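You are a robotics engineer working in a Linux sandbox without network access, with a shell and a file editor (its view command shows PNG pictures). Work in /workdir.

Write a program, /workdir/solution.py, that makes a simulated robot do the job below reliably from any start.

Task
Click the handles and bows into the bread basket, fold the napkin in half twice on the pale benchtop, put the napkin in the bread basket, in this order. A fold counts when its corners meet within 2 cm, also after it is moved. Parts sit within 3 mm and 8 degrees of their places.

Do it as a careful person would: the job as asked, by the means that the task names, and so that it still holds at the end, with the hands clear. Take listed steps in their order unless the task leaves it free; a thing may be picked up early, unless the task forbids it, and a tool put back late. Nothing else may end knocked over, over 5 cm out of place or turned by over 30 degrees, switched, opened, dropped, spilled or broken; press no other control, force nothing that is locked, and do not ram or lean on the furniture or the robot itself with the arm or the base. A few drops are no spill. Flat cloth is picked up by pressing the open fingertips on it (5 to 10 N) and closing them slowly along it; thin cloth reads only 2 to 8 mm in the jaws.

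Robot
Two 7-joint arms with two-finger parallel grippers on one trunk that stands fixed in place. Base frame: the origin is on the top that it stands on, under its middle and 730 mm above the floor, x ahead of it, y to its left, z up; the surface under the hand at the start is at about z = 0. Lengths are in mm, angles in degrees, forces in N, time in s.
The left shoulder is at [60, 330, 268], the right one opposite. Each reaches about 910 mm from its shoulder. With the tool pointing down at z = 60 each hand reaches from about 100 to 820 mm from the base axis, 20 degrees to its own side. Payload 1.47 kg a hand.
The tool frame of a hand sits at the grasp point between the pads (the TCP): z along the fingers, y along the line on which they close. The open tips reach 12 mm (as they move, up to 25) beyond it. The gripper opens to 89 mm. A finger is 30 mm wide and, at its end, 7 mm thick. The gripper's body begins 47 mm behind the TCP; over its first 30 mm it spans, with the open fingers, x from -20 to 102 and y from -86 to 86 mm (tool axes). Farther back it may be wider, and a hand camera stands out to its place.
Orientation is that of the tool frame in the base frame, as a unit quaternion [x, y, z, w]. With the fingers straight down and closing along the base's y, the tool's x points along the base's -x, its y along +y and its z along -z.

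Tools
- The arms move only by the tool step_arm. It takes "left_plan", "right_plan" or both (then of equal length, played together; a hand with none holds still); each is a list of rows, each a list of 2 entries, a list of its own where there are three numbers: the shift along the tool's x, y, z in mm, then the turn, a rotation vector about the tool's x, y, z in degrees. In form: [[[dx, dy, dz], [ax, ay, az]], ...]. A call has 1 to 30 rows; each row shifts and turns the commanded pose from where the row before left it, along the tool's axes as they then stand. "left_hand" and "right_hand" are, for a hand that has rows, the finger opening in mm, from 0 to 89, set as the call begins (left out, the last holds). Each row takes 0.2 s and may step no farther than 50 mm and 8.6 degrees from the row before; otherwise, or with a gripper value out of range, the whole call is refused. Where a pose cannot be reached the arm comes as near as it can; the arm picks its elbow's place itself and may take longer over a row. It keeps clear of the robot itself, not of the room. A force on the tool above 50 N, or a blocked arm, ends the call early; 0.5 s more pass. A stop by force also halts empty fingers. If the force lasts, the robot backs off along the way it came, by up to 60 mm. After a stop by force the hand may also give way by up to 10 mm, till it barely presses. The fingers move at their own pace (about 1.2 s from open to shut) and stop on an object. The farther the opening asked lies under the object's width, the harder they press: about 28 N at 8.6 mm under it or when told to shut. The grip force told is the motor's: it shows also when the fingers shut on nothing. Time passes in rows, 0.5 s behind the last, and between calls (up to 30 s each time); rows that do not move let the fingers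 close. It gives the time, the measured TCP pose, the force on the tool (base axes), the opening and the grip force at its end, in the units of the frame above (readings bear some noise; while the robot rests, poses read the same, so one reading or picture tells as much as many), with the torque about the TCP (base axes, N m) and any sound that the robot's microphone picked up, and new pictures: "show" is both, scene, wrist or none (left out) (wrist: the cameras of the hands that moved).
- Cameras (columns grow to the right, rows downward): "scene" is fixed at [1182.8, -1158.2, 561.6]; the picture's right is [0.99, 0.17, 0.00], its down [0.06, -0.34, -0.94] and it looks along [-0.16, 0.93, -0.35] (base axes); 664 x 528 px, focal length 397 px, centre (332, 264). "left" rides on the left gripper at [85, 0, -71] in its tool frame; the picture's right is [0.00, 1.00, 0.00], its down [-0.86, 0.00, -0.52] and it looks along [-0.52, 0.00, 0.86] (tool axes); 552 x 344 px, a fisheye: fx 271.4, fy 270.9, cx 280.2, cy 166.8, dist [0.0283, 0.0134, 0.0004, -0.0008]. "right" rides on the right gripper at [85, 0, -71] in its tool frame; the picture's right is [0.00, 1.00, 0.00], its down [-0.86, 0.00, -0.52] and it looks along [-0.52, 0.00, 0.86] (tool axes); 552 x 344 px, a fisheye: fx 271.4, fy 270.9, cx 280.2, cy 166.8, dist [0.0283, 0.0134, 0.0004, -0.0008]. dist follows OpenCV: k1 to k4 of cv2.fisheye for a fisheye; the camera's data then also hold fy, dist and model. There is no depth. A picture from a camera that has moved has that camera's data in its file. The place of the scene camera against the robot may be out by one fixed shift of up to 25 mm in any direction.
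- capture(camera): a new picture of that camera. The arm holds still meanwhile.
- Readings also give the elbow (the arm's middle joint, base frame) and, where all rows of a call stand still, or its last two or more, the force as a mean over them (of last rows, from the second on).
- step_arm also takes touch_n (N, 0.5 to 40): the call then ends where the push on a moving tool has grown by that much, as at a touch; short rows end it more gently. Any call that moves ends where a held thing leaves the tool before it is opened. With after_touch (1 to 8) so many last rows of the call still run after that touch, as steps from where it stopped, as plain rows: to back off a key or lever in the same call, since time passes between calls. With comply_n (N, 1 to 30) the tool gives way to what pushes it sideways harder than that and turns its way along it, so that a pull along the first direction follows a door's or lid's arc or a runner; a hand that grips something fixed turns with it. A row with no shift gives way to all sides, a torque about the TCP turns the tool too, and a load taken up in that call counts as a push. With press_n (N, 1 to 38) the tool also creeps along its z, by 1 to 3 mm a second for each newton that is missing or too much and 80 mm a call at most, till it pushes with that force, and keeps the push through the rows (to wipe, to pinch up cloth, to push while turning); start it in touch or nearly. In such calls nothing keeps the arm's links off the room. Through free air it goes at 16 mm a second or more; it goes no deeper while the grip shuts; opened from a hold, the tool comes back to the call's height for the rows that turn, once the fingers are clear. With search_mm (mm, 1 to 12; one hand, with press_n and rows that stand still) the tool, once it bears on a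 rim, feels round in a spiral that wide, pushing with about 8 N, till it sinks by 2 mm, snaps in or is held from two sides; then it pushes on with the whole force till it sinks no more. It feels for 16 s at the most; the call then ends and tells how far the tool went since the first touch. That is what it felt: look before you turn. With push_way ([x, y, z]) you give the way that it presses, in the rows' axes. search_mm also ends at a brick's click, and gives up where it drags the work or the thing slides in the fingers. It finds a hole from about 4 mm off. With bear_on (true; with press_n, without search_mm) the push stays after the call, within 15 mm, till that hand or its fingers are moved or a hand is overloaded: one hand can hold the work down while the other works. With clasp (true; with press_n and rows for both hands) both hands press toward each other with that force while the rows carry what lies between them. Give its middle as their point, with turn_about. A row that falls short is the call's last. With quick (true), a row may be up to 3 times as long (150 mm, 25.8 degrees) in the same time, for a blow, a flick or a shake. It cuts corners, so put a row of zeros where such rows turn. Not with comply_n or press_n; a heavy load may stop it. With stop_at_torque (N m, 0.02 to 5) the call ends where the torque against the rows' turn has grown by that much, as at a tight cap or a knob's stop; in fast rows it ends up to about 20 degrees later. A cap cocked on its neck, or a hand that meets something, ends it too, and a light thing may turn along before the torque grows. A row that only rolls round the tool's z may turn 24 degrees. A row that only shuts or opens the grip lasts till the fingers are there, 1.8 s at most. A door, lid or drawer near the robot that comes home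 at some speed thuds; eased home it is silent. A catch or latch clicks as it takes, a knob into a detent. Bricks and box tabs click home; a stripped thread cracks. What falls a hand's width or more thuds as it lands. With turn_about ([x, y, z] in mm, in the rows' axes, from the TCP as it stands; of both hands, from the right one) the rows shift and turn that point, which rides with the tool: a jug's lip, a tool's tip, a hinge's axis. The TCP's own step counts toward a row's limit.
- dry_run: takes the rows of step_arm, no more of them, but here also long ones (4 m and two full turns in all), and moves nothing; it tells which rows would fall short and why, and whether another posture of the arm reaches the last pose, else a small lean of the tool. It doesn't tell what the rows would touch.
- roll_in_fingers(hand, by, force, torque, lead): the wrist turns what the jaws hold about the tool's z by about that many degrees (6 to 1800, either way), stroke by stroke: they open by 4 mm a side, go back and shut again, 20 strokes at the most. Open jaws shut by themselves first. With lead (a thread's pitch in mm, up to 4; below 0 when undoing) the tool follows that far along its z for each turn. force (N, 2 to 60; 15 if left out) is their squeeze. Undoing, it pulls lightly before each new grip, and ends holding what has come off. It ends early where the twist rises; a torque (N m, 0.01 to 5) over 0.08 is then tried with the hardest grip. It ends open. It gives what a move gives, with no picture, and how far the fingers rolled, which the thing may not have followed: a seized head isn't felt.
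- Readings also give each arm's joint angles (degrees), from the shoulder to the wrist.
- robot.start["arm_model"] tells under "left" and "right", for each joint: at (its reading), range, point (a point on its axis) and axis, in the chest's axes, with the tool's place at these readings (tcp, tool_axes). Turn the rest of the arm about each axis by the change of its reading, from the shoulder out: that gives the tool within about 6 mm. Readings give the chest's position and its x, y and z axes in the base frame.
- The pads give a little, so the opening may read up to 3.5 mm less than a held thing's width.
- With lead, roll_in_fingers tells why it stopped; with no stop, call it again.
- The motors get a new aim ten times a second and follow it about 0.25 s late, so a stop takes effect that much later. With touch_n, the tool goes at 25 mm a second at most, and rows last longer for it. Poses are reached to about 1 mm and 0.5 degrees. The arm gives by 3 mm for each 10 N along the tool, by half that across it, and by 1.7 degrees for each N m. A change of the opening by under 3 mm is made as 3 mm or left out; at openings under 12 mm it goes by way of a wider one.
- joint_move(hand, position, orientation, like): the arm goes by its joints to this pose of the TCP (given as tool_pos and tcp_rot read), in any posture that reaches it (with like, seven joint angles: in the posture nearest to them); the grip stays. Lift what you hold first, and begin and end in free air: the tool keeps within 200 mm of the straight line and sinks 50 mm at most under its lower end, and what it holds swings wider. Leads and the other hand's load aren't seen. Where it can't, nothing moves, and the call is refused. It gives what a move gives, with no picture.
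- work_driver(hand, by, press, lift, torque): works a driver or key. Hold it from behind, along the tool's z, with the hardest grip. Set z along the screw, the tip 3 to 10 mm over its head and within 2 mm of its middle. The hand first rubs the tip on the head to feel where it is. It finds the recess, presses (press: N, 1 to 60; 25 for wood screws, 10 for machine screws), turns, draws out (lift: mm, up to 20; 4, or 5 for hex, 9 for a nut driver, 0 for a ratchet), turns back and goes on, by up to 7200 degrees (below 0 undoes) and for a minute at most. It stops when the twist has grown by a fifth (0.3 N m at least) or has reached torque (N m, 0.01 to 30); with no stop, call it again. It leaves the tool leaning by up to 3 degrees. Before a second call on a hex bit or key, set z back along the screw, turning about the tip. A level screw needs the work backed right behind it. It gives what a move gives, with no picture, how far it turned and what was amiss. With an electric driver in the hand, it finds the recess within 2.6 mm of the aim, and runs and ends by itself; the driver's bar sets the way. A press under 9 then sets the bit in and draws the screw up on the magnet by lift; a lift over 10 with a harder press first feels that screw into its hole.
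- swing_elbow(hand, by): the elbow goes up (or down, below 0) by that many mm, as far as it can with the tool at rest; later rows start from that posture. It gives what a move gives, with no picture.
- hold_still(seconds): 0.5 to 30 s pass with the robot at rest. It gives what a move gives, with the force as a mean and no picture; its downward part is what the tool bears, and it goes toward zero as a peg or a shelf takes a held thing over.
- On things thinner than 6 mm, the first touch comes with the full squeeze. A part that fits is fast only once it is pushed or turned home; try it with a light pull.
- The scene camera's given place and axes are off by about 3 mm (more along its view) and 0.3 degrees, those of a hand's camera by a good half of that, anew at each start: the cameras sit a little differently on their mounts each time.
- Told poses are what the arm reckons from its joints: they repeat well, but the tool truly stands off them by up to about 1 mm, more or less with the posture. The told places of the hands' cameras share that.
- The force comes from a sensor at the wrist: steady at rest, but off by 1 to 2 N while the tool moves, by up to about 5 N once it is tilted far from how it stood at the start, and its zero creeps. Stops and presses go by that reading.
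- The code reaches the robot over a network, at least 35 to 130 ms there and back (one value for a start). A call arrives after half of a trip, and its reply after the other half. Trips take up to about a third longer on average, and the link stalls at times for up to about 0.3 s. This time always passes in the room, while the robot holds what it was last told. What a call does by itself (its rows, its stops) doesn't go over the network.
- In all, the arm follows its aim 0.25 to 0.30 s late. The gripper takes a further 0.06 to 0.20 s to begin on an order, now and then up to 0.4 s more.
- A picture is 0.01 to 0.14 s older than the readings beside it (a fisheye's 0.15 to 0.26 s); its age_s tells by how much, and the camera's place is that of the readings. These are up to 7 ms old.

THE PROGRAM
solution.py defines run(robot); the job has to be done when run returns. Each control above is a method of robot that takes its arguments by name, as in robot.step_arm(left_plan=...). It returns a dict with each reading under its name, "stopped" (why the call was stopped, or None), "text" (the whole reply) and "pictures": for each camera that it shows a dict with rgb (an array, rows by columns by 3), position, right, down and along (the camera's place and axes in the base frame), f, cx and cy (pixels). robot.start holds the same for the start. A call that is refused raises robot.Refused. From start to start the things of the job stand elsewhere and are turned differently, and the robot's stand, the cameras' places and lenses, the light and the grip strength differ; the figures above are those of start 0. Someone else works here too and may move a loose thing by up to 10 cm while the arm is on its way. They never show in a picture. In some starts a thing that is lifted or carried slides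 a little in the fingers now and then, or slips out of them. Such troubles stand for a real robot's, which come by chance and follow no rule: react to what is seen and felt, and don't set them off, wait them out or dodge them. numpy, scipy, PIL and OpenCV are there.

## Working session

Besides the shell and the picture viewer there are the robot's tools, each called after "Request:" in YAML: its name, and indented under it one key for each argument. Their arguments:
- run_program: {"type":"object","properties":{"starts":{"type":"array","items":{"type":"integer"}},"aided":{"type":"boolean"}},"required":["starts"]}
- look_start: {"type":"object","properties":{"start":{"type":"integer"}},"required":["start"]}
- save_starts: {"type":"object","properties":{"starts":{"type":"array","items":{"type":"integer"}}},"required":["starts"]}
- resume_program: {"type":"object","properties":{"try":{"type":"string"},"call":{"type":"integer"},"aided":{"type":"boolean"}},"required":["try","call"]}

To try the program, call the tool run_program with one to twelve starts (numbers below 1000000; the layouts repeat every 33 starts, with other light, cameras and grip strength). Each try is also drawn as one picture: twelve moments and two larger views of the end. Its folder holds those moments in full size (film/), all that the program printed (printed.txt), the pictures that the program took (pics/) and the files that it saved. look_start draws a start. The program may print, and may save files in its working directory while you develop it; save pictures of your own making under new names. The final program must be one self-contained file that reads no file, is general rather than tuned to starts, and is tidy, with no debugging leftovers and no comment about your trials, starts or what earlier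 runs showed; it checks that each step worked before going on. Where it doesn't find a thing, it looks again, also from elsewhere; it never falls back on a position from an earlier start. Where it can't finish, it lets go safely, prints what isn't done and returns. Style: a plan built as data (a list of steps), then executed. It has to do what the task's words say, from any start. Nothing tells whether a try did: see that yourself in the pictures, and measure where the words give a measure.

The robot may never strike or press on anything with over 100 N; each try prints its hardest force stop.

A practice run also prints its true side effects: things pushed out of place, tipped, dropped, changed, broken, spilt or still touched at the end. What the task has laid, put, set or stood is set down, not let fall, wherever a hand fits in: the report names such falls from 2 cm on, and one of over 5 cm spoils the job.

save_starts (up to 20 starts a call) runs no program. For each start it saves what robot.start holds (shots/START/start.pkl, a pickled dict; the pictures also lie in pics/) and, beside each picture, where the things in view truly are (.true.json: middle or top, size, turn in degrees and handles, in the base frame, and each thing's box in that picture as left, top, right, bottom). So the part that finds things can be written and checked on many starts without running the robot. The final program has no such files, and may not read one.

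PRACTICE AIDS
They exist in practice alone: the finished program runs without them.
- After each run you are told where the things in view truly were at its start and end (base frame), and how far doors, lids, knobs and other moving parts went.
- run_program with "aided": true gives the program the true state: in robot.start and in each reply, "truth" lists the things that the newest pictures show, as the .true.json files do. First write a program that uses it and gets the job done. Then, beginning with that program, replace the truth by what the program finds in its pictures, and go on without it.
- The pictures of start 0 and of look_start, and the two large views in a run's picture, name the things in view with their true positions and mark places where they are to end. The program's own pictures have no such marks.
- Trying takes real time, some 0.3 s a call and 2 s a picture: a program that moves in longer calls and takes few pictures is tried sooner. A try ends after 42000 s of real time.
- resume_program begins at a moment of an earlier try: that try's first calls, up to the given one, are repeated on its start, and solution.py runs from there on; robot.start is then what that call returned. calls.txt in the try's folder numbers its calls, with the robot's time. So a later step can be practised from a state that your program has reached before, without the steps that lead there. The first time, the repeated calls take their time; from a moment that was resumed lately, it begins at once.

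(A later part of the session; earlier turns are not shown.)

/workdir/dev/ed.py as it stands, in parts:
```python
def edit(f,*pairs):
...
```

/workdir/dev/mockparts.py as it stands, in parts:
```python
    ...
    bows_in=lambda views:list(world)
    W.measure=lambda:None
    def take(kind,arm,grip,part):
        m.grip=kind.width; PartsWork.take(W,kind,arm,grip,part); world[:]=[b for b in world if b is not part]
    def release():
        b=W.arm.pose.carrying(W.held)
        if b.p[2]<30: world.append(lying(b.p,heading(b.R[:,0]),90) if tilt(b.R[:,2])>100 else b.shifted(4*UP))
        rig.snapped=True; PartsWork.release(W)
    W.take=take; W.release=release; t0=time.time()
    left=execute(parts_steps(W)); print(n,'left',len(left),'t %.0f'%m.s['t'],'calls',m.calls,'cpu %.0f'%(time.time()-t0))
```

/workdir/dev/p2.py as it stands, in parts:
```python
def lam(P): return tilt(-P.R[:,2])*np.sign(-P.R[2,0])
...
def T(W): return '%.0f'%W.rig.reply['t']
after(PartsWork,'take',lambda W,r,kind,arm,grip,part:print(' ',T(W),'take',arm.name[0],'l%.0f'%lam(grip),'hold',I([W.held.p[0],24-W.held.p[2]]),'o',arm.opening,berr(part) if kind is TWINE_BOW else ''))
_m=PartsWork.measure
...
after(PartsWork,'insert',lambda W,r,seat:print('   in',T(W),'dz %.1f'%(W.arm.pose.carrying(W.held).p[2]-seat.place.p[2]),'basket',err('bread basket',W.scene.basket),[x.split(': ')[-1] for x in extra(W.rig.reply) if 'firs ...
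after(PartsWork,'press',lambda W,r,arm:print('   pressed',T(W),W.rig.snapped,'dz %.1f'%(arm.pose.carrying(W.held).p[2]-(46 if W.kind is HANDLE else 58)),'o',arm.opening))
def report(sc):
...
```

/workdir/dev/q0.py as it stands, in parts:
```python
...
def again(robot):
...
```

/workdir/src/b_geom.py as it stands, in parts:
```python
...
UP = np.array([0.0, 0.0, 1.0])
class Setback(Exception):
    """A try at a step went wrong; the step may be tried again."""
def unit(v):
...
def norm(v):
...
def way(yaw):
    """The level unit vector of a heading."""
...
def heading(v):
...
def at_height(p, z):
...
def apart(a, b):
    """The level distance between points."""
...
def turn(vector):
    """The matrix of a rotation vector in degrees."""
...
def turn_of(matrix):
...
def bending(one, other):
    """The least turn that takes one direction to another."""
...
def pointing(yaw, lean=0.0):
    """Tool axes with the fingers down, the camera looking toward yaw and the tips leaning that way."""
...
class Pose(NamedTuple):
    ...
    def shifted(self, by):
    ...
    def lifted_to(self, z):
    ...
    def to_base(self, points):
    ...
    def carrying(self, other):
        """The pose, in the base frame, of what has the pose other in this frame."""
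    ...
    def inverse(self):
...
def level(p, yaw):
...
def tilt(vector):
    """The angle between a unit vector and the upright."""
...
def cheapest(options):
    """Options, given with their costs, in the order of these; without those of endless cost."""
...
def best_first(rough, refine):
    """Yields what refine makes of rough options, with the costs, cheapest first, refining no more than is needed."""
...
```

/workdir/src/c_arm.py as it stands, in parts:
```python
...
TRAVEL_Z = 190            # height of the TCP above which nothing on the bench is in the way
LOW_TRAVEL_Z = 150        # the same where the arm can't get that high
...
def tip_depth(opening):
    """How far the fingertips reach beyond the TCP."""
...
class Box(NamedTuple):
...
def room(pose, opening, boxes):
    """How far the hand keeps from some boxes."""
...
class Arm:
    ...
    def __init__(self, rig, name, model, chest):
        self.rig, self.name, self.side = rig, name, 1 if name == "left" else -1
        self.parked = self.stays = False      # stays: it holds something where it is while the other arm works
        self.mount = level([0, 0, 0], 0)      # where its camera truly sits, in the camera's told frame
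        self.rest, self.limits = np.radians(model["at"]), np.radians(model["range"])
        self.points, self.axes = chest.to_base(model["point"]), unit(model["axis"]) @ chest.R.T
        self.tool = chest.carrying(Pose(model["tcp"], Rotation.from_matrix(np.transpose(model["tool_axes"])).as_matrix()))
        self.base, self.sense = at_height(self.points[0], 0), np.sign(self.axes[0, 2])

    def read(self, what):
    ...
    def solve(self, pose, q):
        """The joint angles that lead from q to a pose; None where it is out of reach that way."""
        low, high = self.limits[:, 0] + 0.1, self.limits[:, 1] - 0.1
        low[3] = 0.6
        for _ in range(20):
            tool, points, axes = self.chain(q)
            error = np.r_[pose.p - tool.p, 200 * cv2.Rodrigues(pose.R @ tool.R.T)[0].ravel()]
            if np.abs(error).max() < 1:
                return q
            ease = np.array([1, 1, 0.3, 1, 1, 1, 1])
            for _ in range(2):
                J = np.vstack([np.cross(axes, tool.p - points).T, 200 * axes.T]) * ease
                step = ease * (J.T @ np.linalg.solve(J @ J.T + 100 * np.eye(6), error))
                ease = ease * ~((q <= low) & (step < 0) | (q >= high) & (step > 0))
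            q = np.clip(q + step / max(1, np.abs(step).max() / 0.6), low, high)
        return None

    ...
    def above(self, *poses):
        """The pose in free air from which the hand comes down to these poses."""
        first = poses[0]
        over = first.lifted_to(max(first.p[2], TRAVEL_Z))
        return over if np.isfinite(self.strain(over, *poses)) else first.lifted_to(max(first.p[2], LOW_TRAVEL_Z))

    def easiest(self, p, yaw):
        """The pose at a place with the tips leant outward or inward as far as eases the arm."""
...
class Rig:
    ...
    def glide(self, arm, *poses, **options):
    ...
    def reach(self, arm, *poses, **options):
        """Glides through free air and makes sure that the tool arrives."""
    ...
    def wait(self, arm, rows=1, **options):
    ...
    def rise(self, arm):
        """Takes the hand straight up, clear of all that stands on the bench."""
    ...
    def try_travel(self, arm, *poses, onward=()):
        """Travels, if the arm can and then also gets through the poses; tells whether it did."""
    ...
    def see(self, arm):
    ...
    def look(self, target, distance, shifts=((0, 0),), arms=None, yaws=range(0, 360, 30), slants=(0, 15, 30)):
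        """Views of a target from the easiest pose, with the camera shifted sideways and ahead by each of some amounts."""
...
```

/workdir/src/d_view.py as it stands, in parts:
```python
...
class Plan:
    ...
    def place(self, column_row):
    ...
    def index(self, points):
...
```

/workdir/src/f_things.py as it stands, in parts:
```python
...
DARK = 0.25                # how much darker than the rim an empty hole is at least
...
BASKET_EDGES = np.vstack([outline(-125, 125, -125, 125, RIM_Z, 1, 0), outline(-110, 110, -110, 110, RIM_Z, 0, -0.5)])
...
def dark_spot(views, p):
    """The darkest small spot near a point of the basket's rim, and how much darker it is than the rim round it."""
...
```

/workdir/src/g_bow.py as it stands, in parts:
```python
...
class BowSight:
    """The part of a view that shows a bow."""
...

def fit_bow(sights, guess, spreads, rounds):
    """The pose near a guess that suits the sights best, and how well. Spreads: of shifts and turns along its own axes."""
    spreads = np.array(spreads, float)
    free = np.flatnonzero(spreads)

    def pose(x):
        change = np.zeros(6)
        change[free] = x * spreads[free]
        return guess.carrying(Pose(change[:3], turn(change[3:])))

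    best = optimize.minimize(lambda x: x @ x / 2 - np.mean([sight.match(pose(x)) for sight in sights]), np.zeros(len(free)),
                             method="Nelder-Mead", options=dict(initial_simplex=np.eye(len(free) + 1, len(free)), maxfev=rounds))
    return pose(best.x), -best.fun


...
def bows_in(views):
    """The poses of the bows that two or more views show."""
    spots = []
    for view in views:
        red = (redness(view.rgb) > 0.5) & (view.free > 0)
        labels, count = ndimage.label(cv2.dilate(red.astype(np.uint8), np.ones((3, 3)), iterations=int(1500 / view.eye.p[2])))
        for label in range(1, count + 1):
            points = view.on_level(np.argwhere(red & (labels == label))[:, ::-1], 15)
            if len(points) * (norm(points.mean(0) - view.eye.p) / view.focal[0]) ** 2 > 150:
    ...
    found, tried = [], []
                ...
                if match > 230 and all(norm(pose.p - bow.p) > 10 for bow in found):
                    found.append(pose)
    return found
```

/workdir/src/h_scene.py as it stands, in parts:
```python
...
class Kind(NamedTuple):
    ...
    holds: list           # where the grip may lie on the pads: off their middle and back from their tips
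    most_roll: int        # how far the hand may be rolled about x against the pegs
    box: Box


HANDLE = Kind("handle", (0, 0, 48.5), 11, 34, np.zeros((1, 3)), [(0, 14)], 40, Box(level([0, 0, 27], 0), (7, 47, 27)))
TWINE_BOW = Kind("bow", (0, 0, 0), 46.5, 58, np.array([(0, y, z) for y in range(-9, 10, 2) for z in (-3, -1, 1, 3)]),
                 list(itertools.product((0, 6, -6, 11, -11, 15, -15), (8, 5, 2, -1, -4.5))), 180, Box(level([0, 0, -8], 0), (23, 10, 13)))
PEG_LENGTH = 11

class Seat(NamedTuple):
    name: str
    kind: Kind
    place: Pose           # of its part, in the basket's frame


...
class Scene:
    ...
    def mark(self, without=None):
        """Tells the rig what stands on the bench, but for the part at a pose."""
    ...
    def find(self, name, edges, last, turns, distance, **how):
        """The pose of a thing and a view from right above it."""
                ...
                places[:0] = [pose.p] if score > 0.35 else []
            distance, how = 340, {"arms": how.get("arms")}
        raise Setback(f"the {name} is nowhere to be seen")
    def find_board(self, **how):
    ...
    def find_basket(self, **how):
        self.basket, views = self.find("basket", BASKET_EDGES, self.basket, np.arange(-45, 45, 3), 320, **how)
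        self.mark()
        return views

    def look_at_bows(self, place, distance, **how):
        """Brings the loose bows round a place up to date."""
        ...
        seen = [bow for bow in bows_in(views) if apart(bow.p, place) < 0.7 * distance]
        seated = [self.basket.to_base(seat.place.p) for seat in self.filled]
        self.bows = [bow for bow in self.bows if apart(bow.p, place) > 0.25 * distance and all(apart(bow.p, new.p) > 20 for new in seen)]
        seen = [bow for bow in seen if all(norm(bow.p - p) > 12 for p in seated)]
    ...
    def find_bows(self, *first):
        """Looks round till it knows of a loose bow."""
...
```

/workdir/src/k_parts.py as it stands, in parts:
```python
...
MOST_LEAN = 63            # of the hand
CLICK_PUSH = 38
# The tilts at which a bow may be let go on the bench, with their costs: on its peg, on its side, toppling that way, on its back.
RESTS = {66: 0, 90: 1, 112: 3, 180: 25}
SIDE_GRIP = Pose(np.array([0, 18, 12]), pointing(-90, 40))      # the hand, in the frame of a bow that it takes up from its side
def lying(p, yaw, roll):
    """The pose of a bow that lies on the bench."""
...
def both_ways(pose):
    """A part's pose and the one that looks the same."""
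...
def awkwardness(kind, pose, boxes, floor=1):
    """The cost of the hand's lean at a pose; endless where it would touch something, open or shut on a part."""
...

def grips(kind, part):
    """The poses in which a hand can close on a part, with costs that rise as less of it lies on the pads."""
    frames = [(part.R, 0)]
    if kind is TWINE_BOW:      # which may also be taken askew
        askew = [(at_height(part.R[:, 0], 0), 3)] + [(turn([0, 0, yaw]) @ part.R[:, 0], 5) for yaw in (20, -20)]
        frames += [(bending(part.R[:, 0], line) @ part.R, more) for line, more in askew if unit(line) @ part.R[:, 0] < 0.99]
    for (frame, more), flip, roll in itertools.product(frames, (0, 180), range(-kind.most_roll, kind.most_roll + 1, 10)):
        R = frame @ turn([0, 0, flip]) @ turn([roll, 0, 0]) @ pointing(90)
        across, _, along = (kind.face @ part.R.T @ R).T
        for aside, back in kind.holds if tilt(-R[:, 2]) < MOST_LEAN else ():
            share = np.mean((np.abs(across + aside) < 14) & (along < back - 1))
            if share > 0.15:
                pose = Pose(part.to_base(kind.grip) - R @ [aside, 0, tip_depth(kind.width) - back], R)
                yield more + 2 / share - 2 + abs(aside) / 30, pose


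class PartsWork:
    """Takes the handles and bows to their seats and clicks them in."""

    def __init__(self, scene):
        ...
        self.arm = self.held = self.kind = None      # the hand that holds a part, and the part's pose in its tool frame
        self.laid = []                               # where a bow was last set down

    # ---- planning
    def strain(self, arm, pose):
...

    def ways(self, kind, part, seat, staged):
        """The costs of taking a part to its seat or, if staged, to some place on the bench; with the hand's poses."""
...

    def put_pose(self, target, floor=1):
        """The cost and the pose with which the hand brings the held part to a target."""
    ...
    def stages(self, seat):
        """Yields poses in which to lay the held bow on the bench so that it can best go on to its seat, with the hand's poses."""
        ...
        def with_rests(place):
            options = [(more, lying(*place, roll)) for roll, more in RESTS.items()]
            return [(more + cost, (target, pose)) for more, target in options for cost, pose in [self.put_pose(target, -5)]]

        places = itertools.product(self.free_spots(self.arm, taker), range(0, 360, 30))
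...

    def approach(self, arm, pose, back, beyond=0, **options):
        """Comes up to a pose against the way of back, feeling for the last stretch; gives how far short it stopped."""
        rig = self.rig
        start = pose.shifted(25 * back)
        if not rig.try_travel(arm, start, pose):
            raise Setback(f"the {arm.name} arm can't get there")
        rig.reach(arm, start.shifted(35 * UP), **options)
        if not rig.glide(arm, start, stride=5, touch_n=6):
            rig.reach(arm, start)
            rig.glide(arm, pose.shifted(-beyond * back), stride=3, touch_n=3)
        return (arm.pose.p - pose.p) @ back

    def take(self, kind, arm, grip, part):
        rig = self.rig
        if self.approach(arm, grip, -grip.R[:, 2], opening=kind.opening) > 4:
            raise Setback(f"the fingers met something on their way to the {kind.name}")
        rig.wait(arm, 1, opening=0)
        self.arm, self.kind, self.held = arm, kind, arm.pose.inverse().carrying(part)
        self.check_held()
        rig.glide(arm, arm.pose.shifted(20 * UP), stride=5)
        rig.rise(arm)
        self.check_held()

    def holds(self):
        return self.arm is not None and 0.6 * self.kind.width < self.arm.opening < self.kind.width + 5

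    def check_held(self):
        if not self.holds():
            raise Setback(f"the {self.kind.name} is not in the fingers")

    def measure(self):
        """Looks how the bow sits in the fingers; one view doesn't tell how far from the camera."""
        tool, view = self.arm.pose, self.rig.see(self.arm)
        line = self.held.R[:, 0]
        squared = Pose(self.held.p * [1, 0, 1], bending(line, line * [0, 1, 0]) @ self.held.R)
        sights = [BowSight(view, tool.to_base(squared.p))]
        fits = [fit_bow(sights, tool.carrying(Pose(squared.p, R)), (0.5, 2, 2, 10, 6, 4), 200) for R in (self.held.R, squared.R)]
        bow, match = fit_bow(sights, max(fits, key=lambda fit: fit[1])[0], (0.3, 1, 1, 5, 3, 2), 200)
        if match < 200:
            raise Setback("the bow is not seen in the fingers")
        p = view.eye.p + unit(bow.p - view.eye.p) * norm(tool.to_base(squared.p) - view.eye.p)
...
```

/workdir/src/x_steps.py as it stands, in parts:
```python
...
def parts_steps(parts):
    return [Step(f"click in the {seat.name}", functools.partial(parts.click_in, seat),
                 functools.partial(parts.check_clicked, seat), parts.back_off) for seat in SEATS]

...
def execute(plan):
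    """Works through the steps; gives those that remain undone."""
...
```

```bash
cd /workdir && python3 - <<'E'
exec(open('dev/ed.py').read())
edit('src/c_arm.py',("low[3] = 0.6","low[3] = 0.72"),
("""        self.mount = level([0, 0, 0], 0) ""","""        self.hang = 0                         # how far what it holds reaches below the fingertips
        self.mount = level([0, 0, 0], 0) """),
("""        first = poses[0]
        over = first.lifted_to(max(first.p[2], TRAVEL_Z))
        return over if np.isfinite(self.strain(over, *poses)) else first.lifted_to(max(first.p[2], LOW_TRAVEL_Z))
""","""        overs = [poses[0].lifted_to(max(poses[0].p[2], z)) for z in (TRAVEL_Z + self.hang, TRAVEL_Z, LOW_TRAVEL_Z)]
        return next((over for over in overs if np.isfinite(self.strain(over, *poses))), overs[-1])
"""))
edit('src/g_bow.py',
("def fit_bow(sights, guess, spreads, rounds):","def fit_bow(sights, guess, spreads, rounds, trust=1):"),
("""    best = optimize.minimize(lambda x: x @ x / 2 - np.mean([sight.match(pose(x)) for sight in sights]), np.zeros(len(free)),
                             method="Nelder-Mead", options=dict(initial_simplex=np.eye(len(free) + 1, len(free)), maxfev=rounds))
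    return pose(best.x), -best.fun
""","""    best = optimize.minimize(lambda x: trust * x @ x / 2 - np.mean([sight.match(pose(x)) for sight in sights]), np.zeros(6),
                             method="Nelder-Mead", options=dict(initial_simplex=np.eye(7, 6), maxfev=rounds))
    return pose(best.x), -best.fun


def settled(bow):
    \"\"\"The pose made exact, where it is close to one in which a bow stands or lies on a flat top.\"\"\"
    for rest, side in itertools.product((0, 66, 90, 180), (1, -1)):
        R = turn([0, 0, heading(bow.R[:, 0])]) @ turn([side * rest, 0, 0])
        if norm(turn_of(R.T @ bow.R)) < 7:
            return Pose(bow.p, R)
    return bow
"""),
("""    spreads = np.array(spreads, float)
    free = np.flatnonzero(spreads)

    def pose(x):
        change = np.zeros(6)
        change[free] = x * spreads[free]
        return guess.carrying(Pose(change[:3], turn(change[3:])))
""","""    def pose(x):
        return guess.carrying(Pose(x[:3] * spreads[:3], turn(x[3:] * spreads[3:])))
"""),
("found.append(pose)","found.append(settled(pose))"))
edit('src/h_scene.py',
("""    most_roll: int        # how far the hand may be rolled about x against the pegs
""","""    most_roll: int        # how far the hand may be rolled about x against the pegs
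    push: float           # with which it may be pressed while it is held
    pegs: list            # where they begin
"""),
("[(0, 14)], 40, Box(","[(0, 14)], 40, 25, [(0, -40, 0), (0, 40, 0)],\n              Box("),
("180, Box(level([0, 0, -8]","180, 14, [(0, 0, -12)],\n                 Box(level([0, 0, -8]"),
("""        self.basket, views = self.find("basket", BASKET_EDGES, self.basket, np.arange(-45, 45, 3), 320, **how)
        self.mark()
        return views
""","""        self.basket, views = self.find("basket", BASKET_EDGES, self.basket, np.arange(-45, 45, 3), 330, shifts=((0, -40), (0, 60)), **how)
        self.mark()
        return views

    def find_seat(self, seat, arm, yaw):
        \"\"\"Finds the basket and then, from close by, where exactly a seat's holes are.\"\"\"
        self.find_basket(arms=[arm])
        holes = self.basket.to_base(seat.place.to_base(seat.kind.pegs))
        with contextlib.suppress(Setback):
            views = self.rig.look(holes.mean(0), 210, arms=[arm], yaws=yaw + np.array([0, -30, 30, -60, 60]))
            spots, depths = zip(*(dark_spot(views, p) for p in holes))
            if min(depths) > DARK:
                self.basket = self.basket.shifted(np.mean(spots - holes, 0))
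"""),
("""distance, how = 340, {"arms": how.get("arms")}""","""distance = 340"""),
("""        seated = [self.basket.to_base(seat.place.p) for seat in self.filled]
""","""        seated = [self.basket.to_base(seat.place.p) for seat in self.filled]
"""))
s=open('src/k_parts.py').read()
a=s.index("def grips(kind"); b=s.index("class PartsWork")
s=s[:a]+'''def grips(kind, part):
    """The poses in which a hand can close on a part, with costs that rise as less of it lies squarely on the pads."""
    line = part.R[:, 0]
    if kind is HANDLE:
        askew = [(part.R @ turn([0, angle, 0])[:, 0], 2) for angle in (20, -20)]
    else:
        askew = [(at_height(line, 0), FIRM)] + [(turn([0, 0, angle]) @ line, FIRM + 2) for angle in (20, -20)]
    frames = [(part.R, 0)] + [(bending(line, other) @ part.R, more) for other, more in askew if unit(other) @ line < 0.99]
    for (frame, more), flip, roll in itertools.product(frames, (0, 180), range(-kind.most_roll, kind.most_roll + 1, 10)):
        R = frame @ turn([0, 0, flip]) @ turn([roll, 0, 0]) @ pointing(90)
        across, _, along = (kind.face @ part.R.T @ R).T
        for aside, back in kind.holds if tilt(-R[:, 2]) < MOST_LEAN else ():
            share = np.mean((np.abs(across + aside) < 14) & (along < back - 1))
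            if share > 0.15:
                pose = Pose(part.to_base(kind.grip) - R @ [aside, 0, tip_depth(kind.width) - back], R)
                yield more + 2 / share - 2 + (aside / 13) ** 4, pose


'''+s[b:]
a=s.index("    def ways(self"); b=s.index("    def put_pose(self")
s=s[:a]+'''    def ways(self, kind, part, seat):
        """The costs of taking a part to its seat, or a bow to some place on the bench; with the hand's poses on the way."""
        seated = [(0, target, self.rig.boxes, 1) for target in both_ways(self.scene.basket.carrying(seat.place))]
        laid = [(8 + cost, target, (), -5) for roll, cost in RESTS.items() for target in both_ways(lying(part.p, 0, roll))]
        best = {}
        for cost, grip in cheapest(grips(kind, part)):
            lean = awkwardness(kind, grip, self.rig.boxes)
            for more, target, boxes, floor in seated * int(cost < FIRM) + laid * (kind is TWINE_BOW) if np.isfinite(lean) else ():
                key, put = (grip.R.tobytes(), target.R.tobytes()), target.carrying(part.inverse().carrying(grip))
                if not np.isfinite(best.get(key, [np.inf])[0]):
                    best[key] = cost + lean + more + awkwardness(kind, put, boxes, floor), [grip, put] if boxes else [grip]
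        return best.values()

    def plan(self, kind, part, seat):
        """The cost, the arm and the hand's poses for the next move of a part."""
        self.scene.mark(without=part)
        options = best_first(self.ways(kind, part, seat),
                             lambda poses: [(sum(self.strain(arm, pose) for pose in poses), (arm, poses)) for arm in self.rig.arms])
        cost, option = next(options, (np.inf, (None, None)))
        return cost, *option

'''+s[b:]
s=s.replace('''            options = [(more, lying(*place, roll)) for roll, more in RESTS.items()]
            return [(more + cost, (target, pose)) for more, target in options for cost, pose in [self.put_pose(target, -5)]]
''','''            options = [(more + drop, lying(*place, roll), -5 - drop) for roll, more in RESTS.items() for drop in (0, 10)]
            return [(more + cost, (target, pose)) for more, target, floor in options for cost, pose in [self.put_pose(target, floor)]]
''')
s=s.replace("CLICK_PUSH = 38\n","CLICK_PUSH = 38\nFIRM = 4                  # the cost of a grip that just bears setting a part in\n")
s=s.replace('''        self.laid = []                               # where a bow was last set down
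''','''        self.firm = False                            # whether that grip is meant for the seat
        self.laid = []                               # where a bow was last let go
''')
a=s.index("    def approach(self")
s=s[:a]+'''    def approach(self, arm, pose, back, beyond=0, **options):
        """Comes up to a pose against the way of back, feeling its way; gives how far short it stopped."""
        rig = self.rig
        start = pose.shifted(20 * back)
        if not rig.try_travel(arm, start, pose):
            raise Setback(f"the {arm.name} arm can't get there")
        rig.reach(arm, start.lifted_to(max(start.p[2] + 10, 115)), **options)
        if not rig.glide(arm, start, stride=5, touch_n=6):
            rig.reach(arm, start)
            rig.glide(arm, pose.shifted(-beyond * back), stride=3, touch_n=3)
        return (arm.pose.p - pose.p) @ back

    def take(self, kind, part, arm, poses):
        rig, grip = self.rig, poses[0]
        if self.approach(arm, grip, -grip.R[:, 2], opening=kind.opening) > 4:
            raise Setback(f"the fingers met something on their way to the {kind.name}")
        rig.wait(arm, 1, opening=0)
        self.arm, self.kind, self.held, self.firm = arm, kind, arm.pose.inverse().carrying(part), len(poses) > 1
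        if not self.holds():
            self.release()
            raise Setback(f"the fingers missed the {kind.name}")
        arm.hang = 50 * (kind is HANDLE)
        rig.glide(arm, arm.pose.shifted(20 * UP), stride=5)
        rig.rise(arm)

    def holds(self):
        return self.arm is not None and 0.6 * self.kind.width < self.arm.opening < self.kind.width + 5

    def check_held(self):
        if not self.holds():
            raise Setback(f"the {self.kind.name} has slipped")

    def measure(self):
        """Looks how the bow sits in the fingers."""
        self.check_held()
        tool, view = self.arm.pose, self.rig.see(self.arm)
        bow = tool.carrying(Pose(self.held.p * [1, 0, 1], self.held.R))
        bow, match = fit_bow([BowSight(view, bow.p)], bow, (1, 2.5, 2.5, 4, 2, 2), 300, trust=6)
        self.held = tool.inverse().carrying(bow)
        self.firm &= match > 170

    def release(self):
        arm, kind, rig = self.arm, self.kind, self.rig
        for _ in range(3):
            rig.wait(arm, 2, opening=kind.opening)
            if arm.opening > kind.opening - 4:
                break
        self.arm, arm.hang = None, 0
        rig.glide(arm, arm.pose.shifted(25 * UP), stride=8)
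        rig.rise(arm)

    def lay(self, seat):
        for target, pose in itertools.islice(self.stages(seat), 4):
            with contextlib.suppress(Setback):
                self.approach(self.arm, pose, UP, beyond=4)
                self.release()
                self.laid = [target.p]
                return
        raise Setback("there is no place to set the bow down")

    def seat_pose(self, seat):
        return self.put_pose(self.scene.basket.carrying(seat.place))[1] if self.firm else None

    def insert(self, seat):
        """Brings the held part over its seat as that stands now, and feels its pegs into the holes."""
        rig, arm = self.rig, self.arm
        pose = self.seat_pose(seat)
        if pose is not None:
            self.scene.find_seat(seat, arm, heading(pose.R[:, 1]) - 90)
            if seat.kind is TWINE_BOW:
                self.measure()
            pose = self.seat_pose(seat)
        self.check_held()
        if pose is None:
            raise Setback(f"the {arm.name} hand can't bring the {seat.name} to its seat")
        rig.snapped = False
        if 3 < self.approach(arm, pose, UP, beyond=1) < PEG_LENGTH + 8:
            rig.wait(arm, 2, press_n=12, search_mm=4, push_way=(-UP @ arm.pose.R).tolist())
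        if not rig.snapped and (abs(arm.pose.p[2] - pose.p[2]) > 6 or apart(arm.pose.p, pose.p) > 8):
            raise Setback(f"the {seat.name} does not go into its holes")

    def press(self, arm, *pushes):
        """Pushes down till something clicks, giving way sideways so that it can't jam, and eases off again."""
        rig, down, height = self.rig, (-UP @ arm.pose.R).tolist(), arm.pose.p[2]
        for push in pushes:
            if not rig.snapped and arm.pose.p[2] > height - 10:
                rig.wait(arm, 10, press_n=push, comply_n=2, push_way=down)
        rig.wait(arm, 5, press_n=2, comply_n=1, push_way=down)

    def press_home(self, seat):
        """Presses on a part that stands loosely in its seat, with the shut fingertips."""
        scene, rig = self.scene, self.rig
        scene.find_basket()
        part = scene.basket.carrying(seat.place)
        if seat.kind is TWINE_BOW:
            scene.filled.remove(seat)
            scene.look_at_bows(part.p, 200)
            self.laid = [part.p]
            bow = min(scene.near_bows, key=lambda bow: norm(bow.p - part.p), default=None)
            if bow is None or apart(bow.p, part.p) > 5 or abs(bow.R[:, 0] @ part.R[:, 1]) > 0.1 or tilt(bow.R[:, 2]) > 15:
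                raise Setback(f"the {seat.name} does not stand in line")
            scene.bows, self.laid = [other for other in scene.bows if other is not bow], []
            scene.filled.append(seat)
        scene.mark(without=part)
        top, yaw = part.to_base(seat.kind.grip) + 5 * UP, heading(part.R[:, 0])
        options = []
        for arm, quarter in itertools.product(rig.arms, range(4)):
            R = arm.easiest(top + 25 * UP, yaw + 90 * quarter).R
            pose = Pose(top - tip_depth(0) * R[:, 2], R)
            options.append((self.strain(arm, pose) + tilt(-R[:, 2]) / 3 + np.where(room(pose, 0, rig.boxes) < 3, np.inf, 0), arm, pose))
        for _, arm, pose in cheapest(options)[:1]:
            if -3 < self.approach(arm, pose, UP, beyond=5, opening=0) < 15:
                self.press(arm, 22, CLICK_PUSH, CLICK_PUSH)
            rig.rise(arm)

    # ---- steps

    def fetch_handle(self, seat):
        scene = self.scene
        scene.find_board(arms=[self.plan(HANDLE, scene.board.carrying(scene.racked[0]), seat)[1] or self.rig.arms[0]])
        part = scene.board.carrying(scene.racked[0])
        _, arm, poses = self.plan(HANDLE, part, seat)
        if arm is None:
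            raise Setback("no hand gets at the handle")
        self.take(HANDLE, part, arm, poses)
        scene.racked.pop(0)

    def fetch_bow(self, seat):
        scene = self.scene
        if not self.laid:
            scene.find_bows()
            self.laid = [min(scene.bows, key=lambda bow: self.plan(TWINE_BOW, bow, seat)[0]).p]
        scene.look_at_bows(self.laid.pop(), 200)
        plans = cheapest((*self.plan(TWINE_BOW, bow, seat), bow) for bow in scene.near_bows)
        if not plans:
            raise Setback("no hand gets at a bow")
        _, arm, poses, bow = plans[0]
        self.take(TWINE_BOW, bow, arm, poses)
        scene.bows = [other for other in scene.bows if other is not bow]
        scene.mark()
        self.measure()

    def set_in(self, seat):
        """A bow is set down and taken anew till it is held in a grip in which it can go into its seat."""
        for _ in range(4):
            if not self.holds():
                (self.fetch_handle if seat.kind is HANDLE else self.fetch_bow)(seat)
            if seat.kind is HANDLE or self.seat_pose(seat) is not None:
                break
            self.lay(seat)
        self.check_held()
        self.insert(seat)
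        self.press(self.arm, seat.kind.push)
        self.release()
        self.scene.filled.append(seat)

    def click_in(self, seat):
        if seat not in self.scene.filled:
            self.set_in(seat)
        if not self.rig.snapped:
            self.press_home(seat)
        self.scene.mark()

    def check_clicked(self, seat):
        if not self.rig.snapped:
            raise Setback(f"the {seat.name} has not clicked")

    def back_off(self):
        for arm in self.rig.arms:
            if not arm.parked:
                self.rig.rise(arm)


'''
open('src/k_parts.py','w').write(s)
edit('src/h_scene.py',("class Seat(NamedTuple):\n    name: str\n    kind: Kind\n    place: Pose           # of its part, in the basket's frame\n",
"class Seat:\n    def __init__(self, name, kind, place):\n        self.name, self.kind, self.place = name, kind, place      # place: of its part, in the basket's frame\n"))
edit('src/x_steps.py',("parts.back_off) for","parts.back_off, tries=8) for"))
edit('dev/p2.py',("lambda W,r,kind,arm,grip,part:","lambda W,r,kind,part,arm,poses:"),("lam(grip)","lam(poses[0])+0"),("lambda W,r,arm:print('   pressed',T(W),W.rig.snapped,'dz %.1f'%(arm.pose.carrying(W.held).p[2]-(46 if W.kind is HANDLE else 58)),'o',arm.opening)","lambda W,r,arm,*p:print('   pressed',p[-1],T(W),W.rig.snapped,'dz %.1f'%(arm.pose.carrying(W.held).p[2]-(46 if W.kind is HANDLE else 58)) if W.arm else 'z %.0f'%arm.pose.p[2],'o',arm.opening)"))
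edit('dev/mockparts.py',("def take(kind,arm,grip,part):","def take(kind,part,arm,poses):"),("PartsWork.take(W,kind,arm,grip,part)","print(' ',kind.name[0],arm.name[0],'t%.0f'%tilt(part.R[:,2]),len(poses),end=';'); PartsWork.take(W,kind,part,arm,poses)"),
("    W.measure=lambda:None\n","    W.measure=lambda:None; dark_spot=lambda v,p:(p,1)\n"),
("rig.snapped=True; PartsWork.release(W)","rig.snapped=b.p[2]<30 or len(sc.filled)!=3; PartsWork.release(W)\n        if not rig.snapped: world.append(b)"),
("    W.take=take;","    def press(arm,*p):\n        PartsWork.press(W,arm,*p)\n        if len(p)>1: rig.snapped=True; world.pop()\n    W.press=press; W.take=take;"),
("left=execute(parts_steps(W));","import io; o=io.StringIO()\n    with contextlib.redirect_stdout(o): left=execute(parts_steps(W))\n    print(' '.join(x.split('done:')[0] for x in o.getvalue().split('\\n')),end='');"))
E
(python3 dev/mockparts.py $(seq 0 12) 14 15 16 > /tmp/o1 2>&1 & python3 dev/mockparts.py 17 18 19 20 $(seq 22 32) > /tmp/o2 2>&1; wait); cat /tmp/o1 /tmp/o2 | sed 's/  */ /g; s/h r t0 2;//g' | cut -c1-200
```

```text
   b r t52 2; b r t90 2;setback (click in the middle bow): the middle bow has not clicked setback (click in the middle bow): the middle bow has not clicked setback (click in the middle bow): the middl
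   b r t90 2; b r t91 1; b r t90 2;setback (click in the middle bow): the middle bow has not clicked setback (click in the middle bow): the middle bow has not clicked setback (click in the middle bow)
   b r t0 2; b r t91 2;setback (click in the middle bow): the middle bow has not clicked setback (click in the middle bow): the middle bow has not clicked setback (click in the middle bow): the middle
   b r t52 2; b r t90 2;setback (click in the middle bow): the middle bow has not clicked setback (click in the middle bow): the middle bow has not clicked setback (click in the middle bow): the middl
   b r t90 1; b l t66 2; b l t103 1; b r t90 2;setback (click in the middle bow): the middle bow has not clicked setback (click in the middle bow): the middle bow has not clicked setback (click in the
   MOCK unreachable right [-396. 117. 190.] MOCK unreachable right [-396. 117. 190.] b r t0 2; b r t96 1; b r t66 2;setback (click in the middle bow): the middle bow has not clicked setback (click in 
   b r t90 2;setback (click in the left bow): the right arm can't get there b r t90 2;setback (click in the left bow): the right arm can't get there b r t90 2;setback (click in the left bow): the righ
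   b r t90 2; b r t90 1; b r t66 2;setback (click in the middle bow): the middle bow has not clicked setback (click in the middle bow): the middle bow has not clicked setback (click in the middle bow)
   b r t0 2; b r t180 1; b r t90 2;setback (click in the middle bow): the middle bow has not clicked setback (click in the middle bow): the middle bow has not clicked setback (click in the middle bow)
   b r t50 2; b r t91 2;setback (click in the middle bow): the middle bow has not clicked setback (click in the middle bow): the middle bow has not clicked setback (click in the middle bow): the middl
   b r t1 2; b r t180 1; b r t90 2;setback (click in the middle bow): the middle bow has not clicked setback (click in the middle bow): the middle bow has not clicked setback (click in the middle bow)
   b r t90 2; b r t180 1; b r t90 2;setback (click in the middle bow): the middle bow has not clicked setback (click in the middle bow): the middle bow has not clicked setback (click in the middle bow
   b r t90 2; b r t91 1; b r t90 2;setback (click in the middle bow): the middle bow has not clicked setback (click in the middle bow): the middle bow has not clicked setback (click in the middle bow)
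   b l t90 2; b r t50 2;setback (click in the middle bow): the middle bow has not clicked setback (click in the middle bow): the middle bow has not clicked setback (click in the middle bow): the middl
   b r t90 1; b r t90 2; b r t55 2;setback (click in the middle bow): the middle bow has not clicked setback (click in the middle bow): the middle bow has not clicked setback (click in the middle bow)
   b r t90 2; b r t180 1; b r t90 2;setback (click in the middle bow): the middle bow has not clicked setback (click in the middle bow): the middle bow has not clicked setback (click in the middle bow
 h l t0 2; h l t0 2; b l t0 2; b l t90 2;setback (click in the middle bow): the middle bow has not clicked setback (click in the middle bow): the middle bow has not clicked setback (click in the middl
   b r t90 1; b r t66 2; b l t90 1; b r t90 2;setback (click in the middle bow): the middle bow has not clicked setback (click in the middle bow): the middle bow has not clicked setback (click in the 
 h l t0 2; h l t0 2; b l t105 2; b l t98 1; b l t90 2;setback (click in the middle bow): the middle bow has not clicked setback (click in the middle bow): the middle bow has not clicked setback (click
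   b r t0 2; b l t49 2;setback (click in the middle bow): the middle bow has not clicked setback (click in the middle bow): the middle bow has not clicked setback (click in the middle bow): the middle
 h l t0 2; h l t0 2; b l t56 2; b l t91 2;setback (click in the middle bow): the middle bow has not clicked setback (click in the middle bow): the middle bow has not clicked setback (click in the midd
   b r t90 2; b r t90 1; b r t90 2;setback (click in the middle bow): the middle bow has not clicked setback (click in the middle bow): the middle bow has not clicked setback (click in the middle bow)
   b r t1 2; b r t90 1; b r t66 2;setback (click in the middle bow): the middle bow has not clicked setback (click in the middle bow): the middle bow has not clicked setback (click in the middle bow):
   b r t55 2; b r t90 1; b r t66 2;setback (click in the middle bow): the middle bow has not clicked setback (click in the middle bow): the middle bow has not clicked setback (click in the middle bow)
   b r t90 1; b r t66 2; b r t180 1; b r t90 2;setback (click in the middle bow): the middle bow has not clicked setback (click in the middle bow): the middle bow has not clicked setback (click in the
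   b r t0 2; b r t0 2;setback (click in the middle bow): the middle bow has not clicked setback (click in the middle bow): the middle bow has not clicked setback (click in the middle bow): the middle 
   b r t52 2; b r t90 2;setback (click in the middle bow): the middle bow has not clicked setback (click in the middle bow): the middle bow has not clicked setback (click in the middle bow): the middl
 h l t0 2; h l t0 2; b l t90 2; b l t90 2;setback (click in the middle bow): the middle bow has not clicked setback (click in the middle bow): the middle bow has not clicked setback (click in the midd
   b r t90 2; b r t90 1; b r t66 2;setback (click in the middle bow): the middle bow has not clicked setback (click in the middle bow): the middle bow has not clicked setback (click in the middle bow)
   b r t0 2; b r t90 1;setback (click in the middle bow): the right arm can't get there b r t90 1;setback (click in the middle bow): the right arm can't get there b r t90 1;setback (click in the middl
   b l t91 1; b l t66 2; b r t97 2;setback (click in the middle bow): the middle bow has not clicked setback (click in the middle bow): the middle bow has not clicked setback (click in the middle bow)
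```

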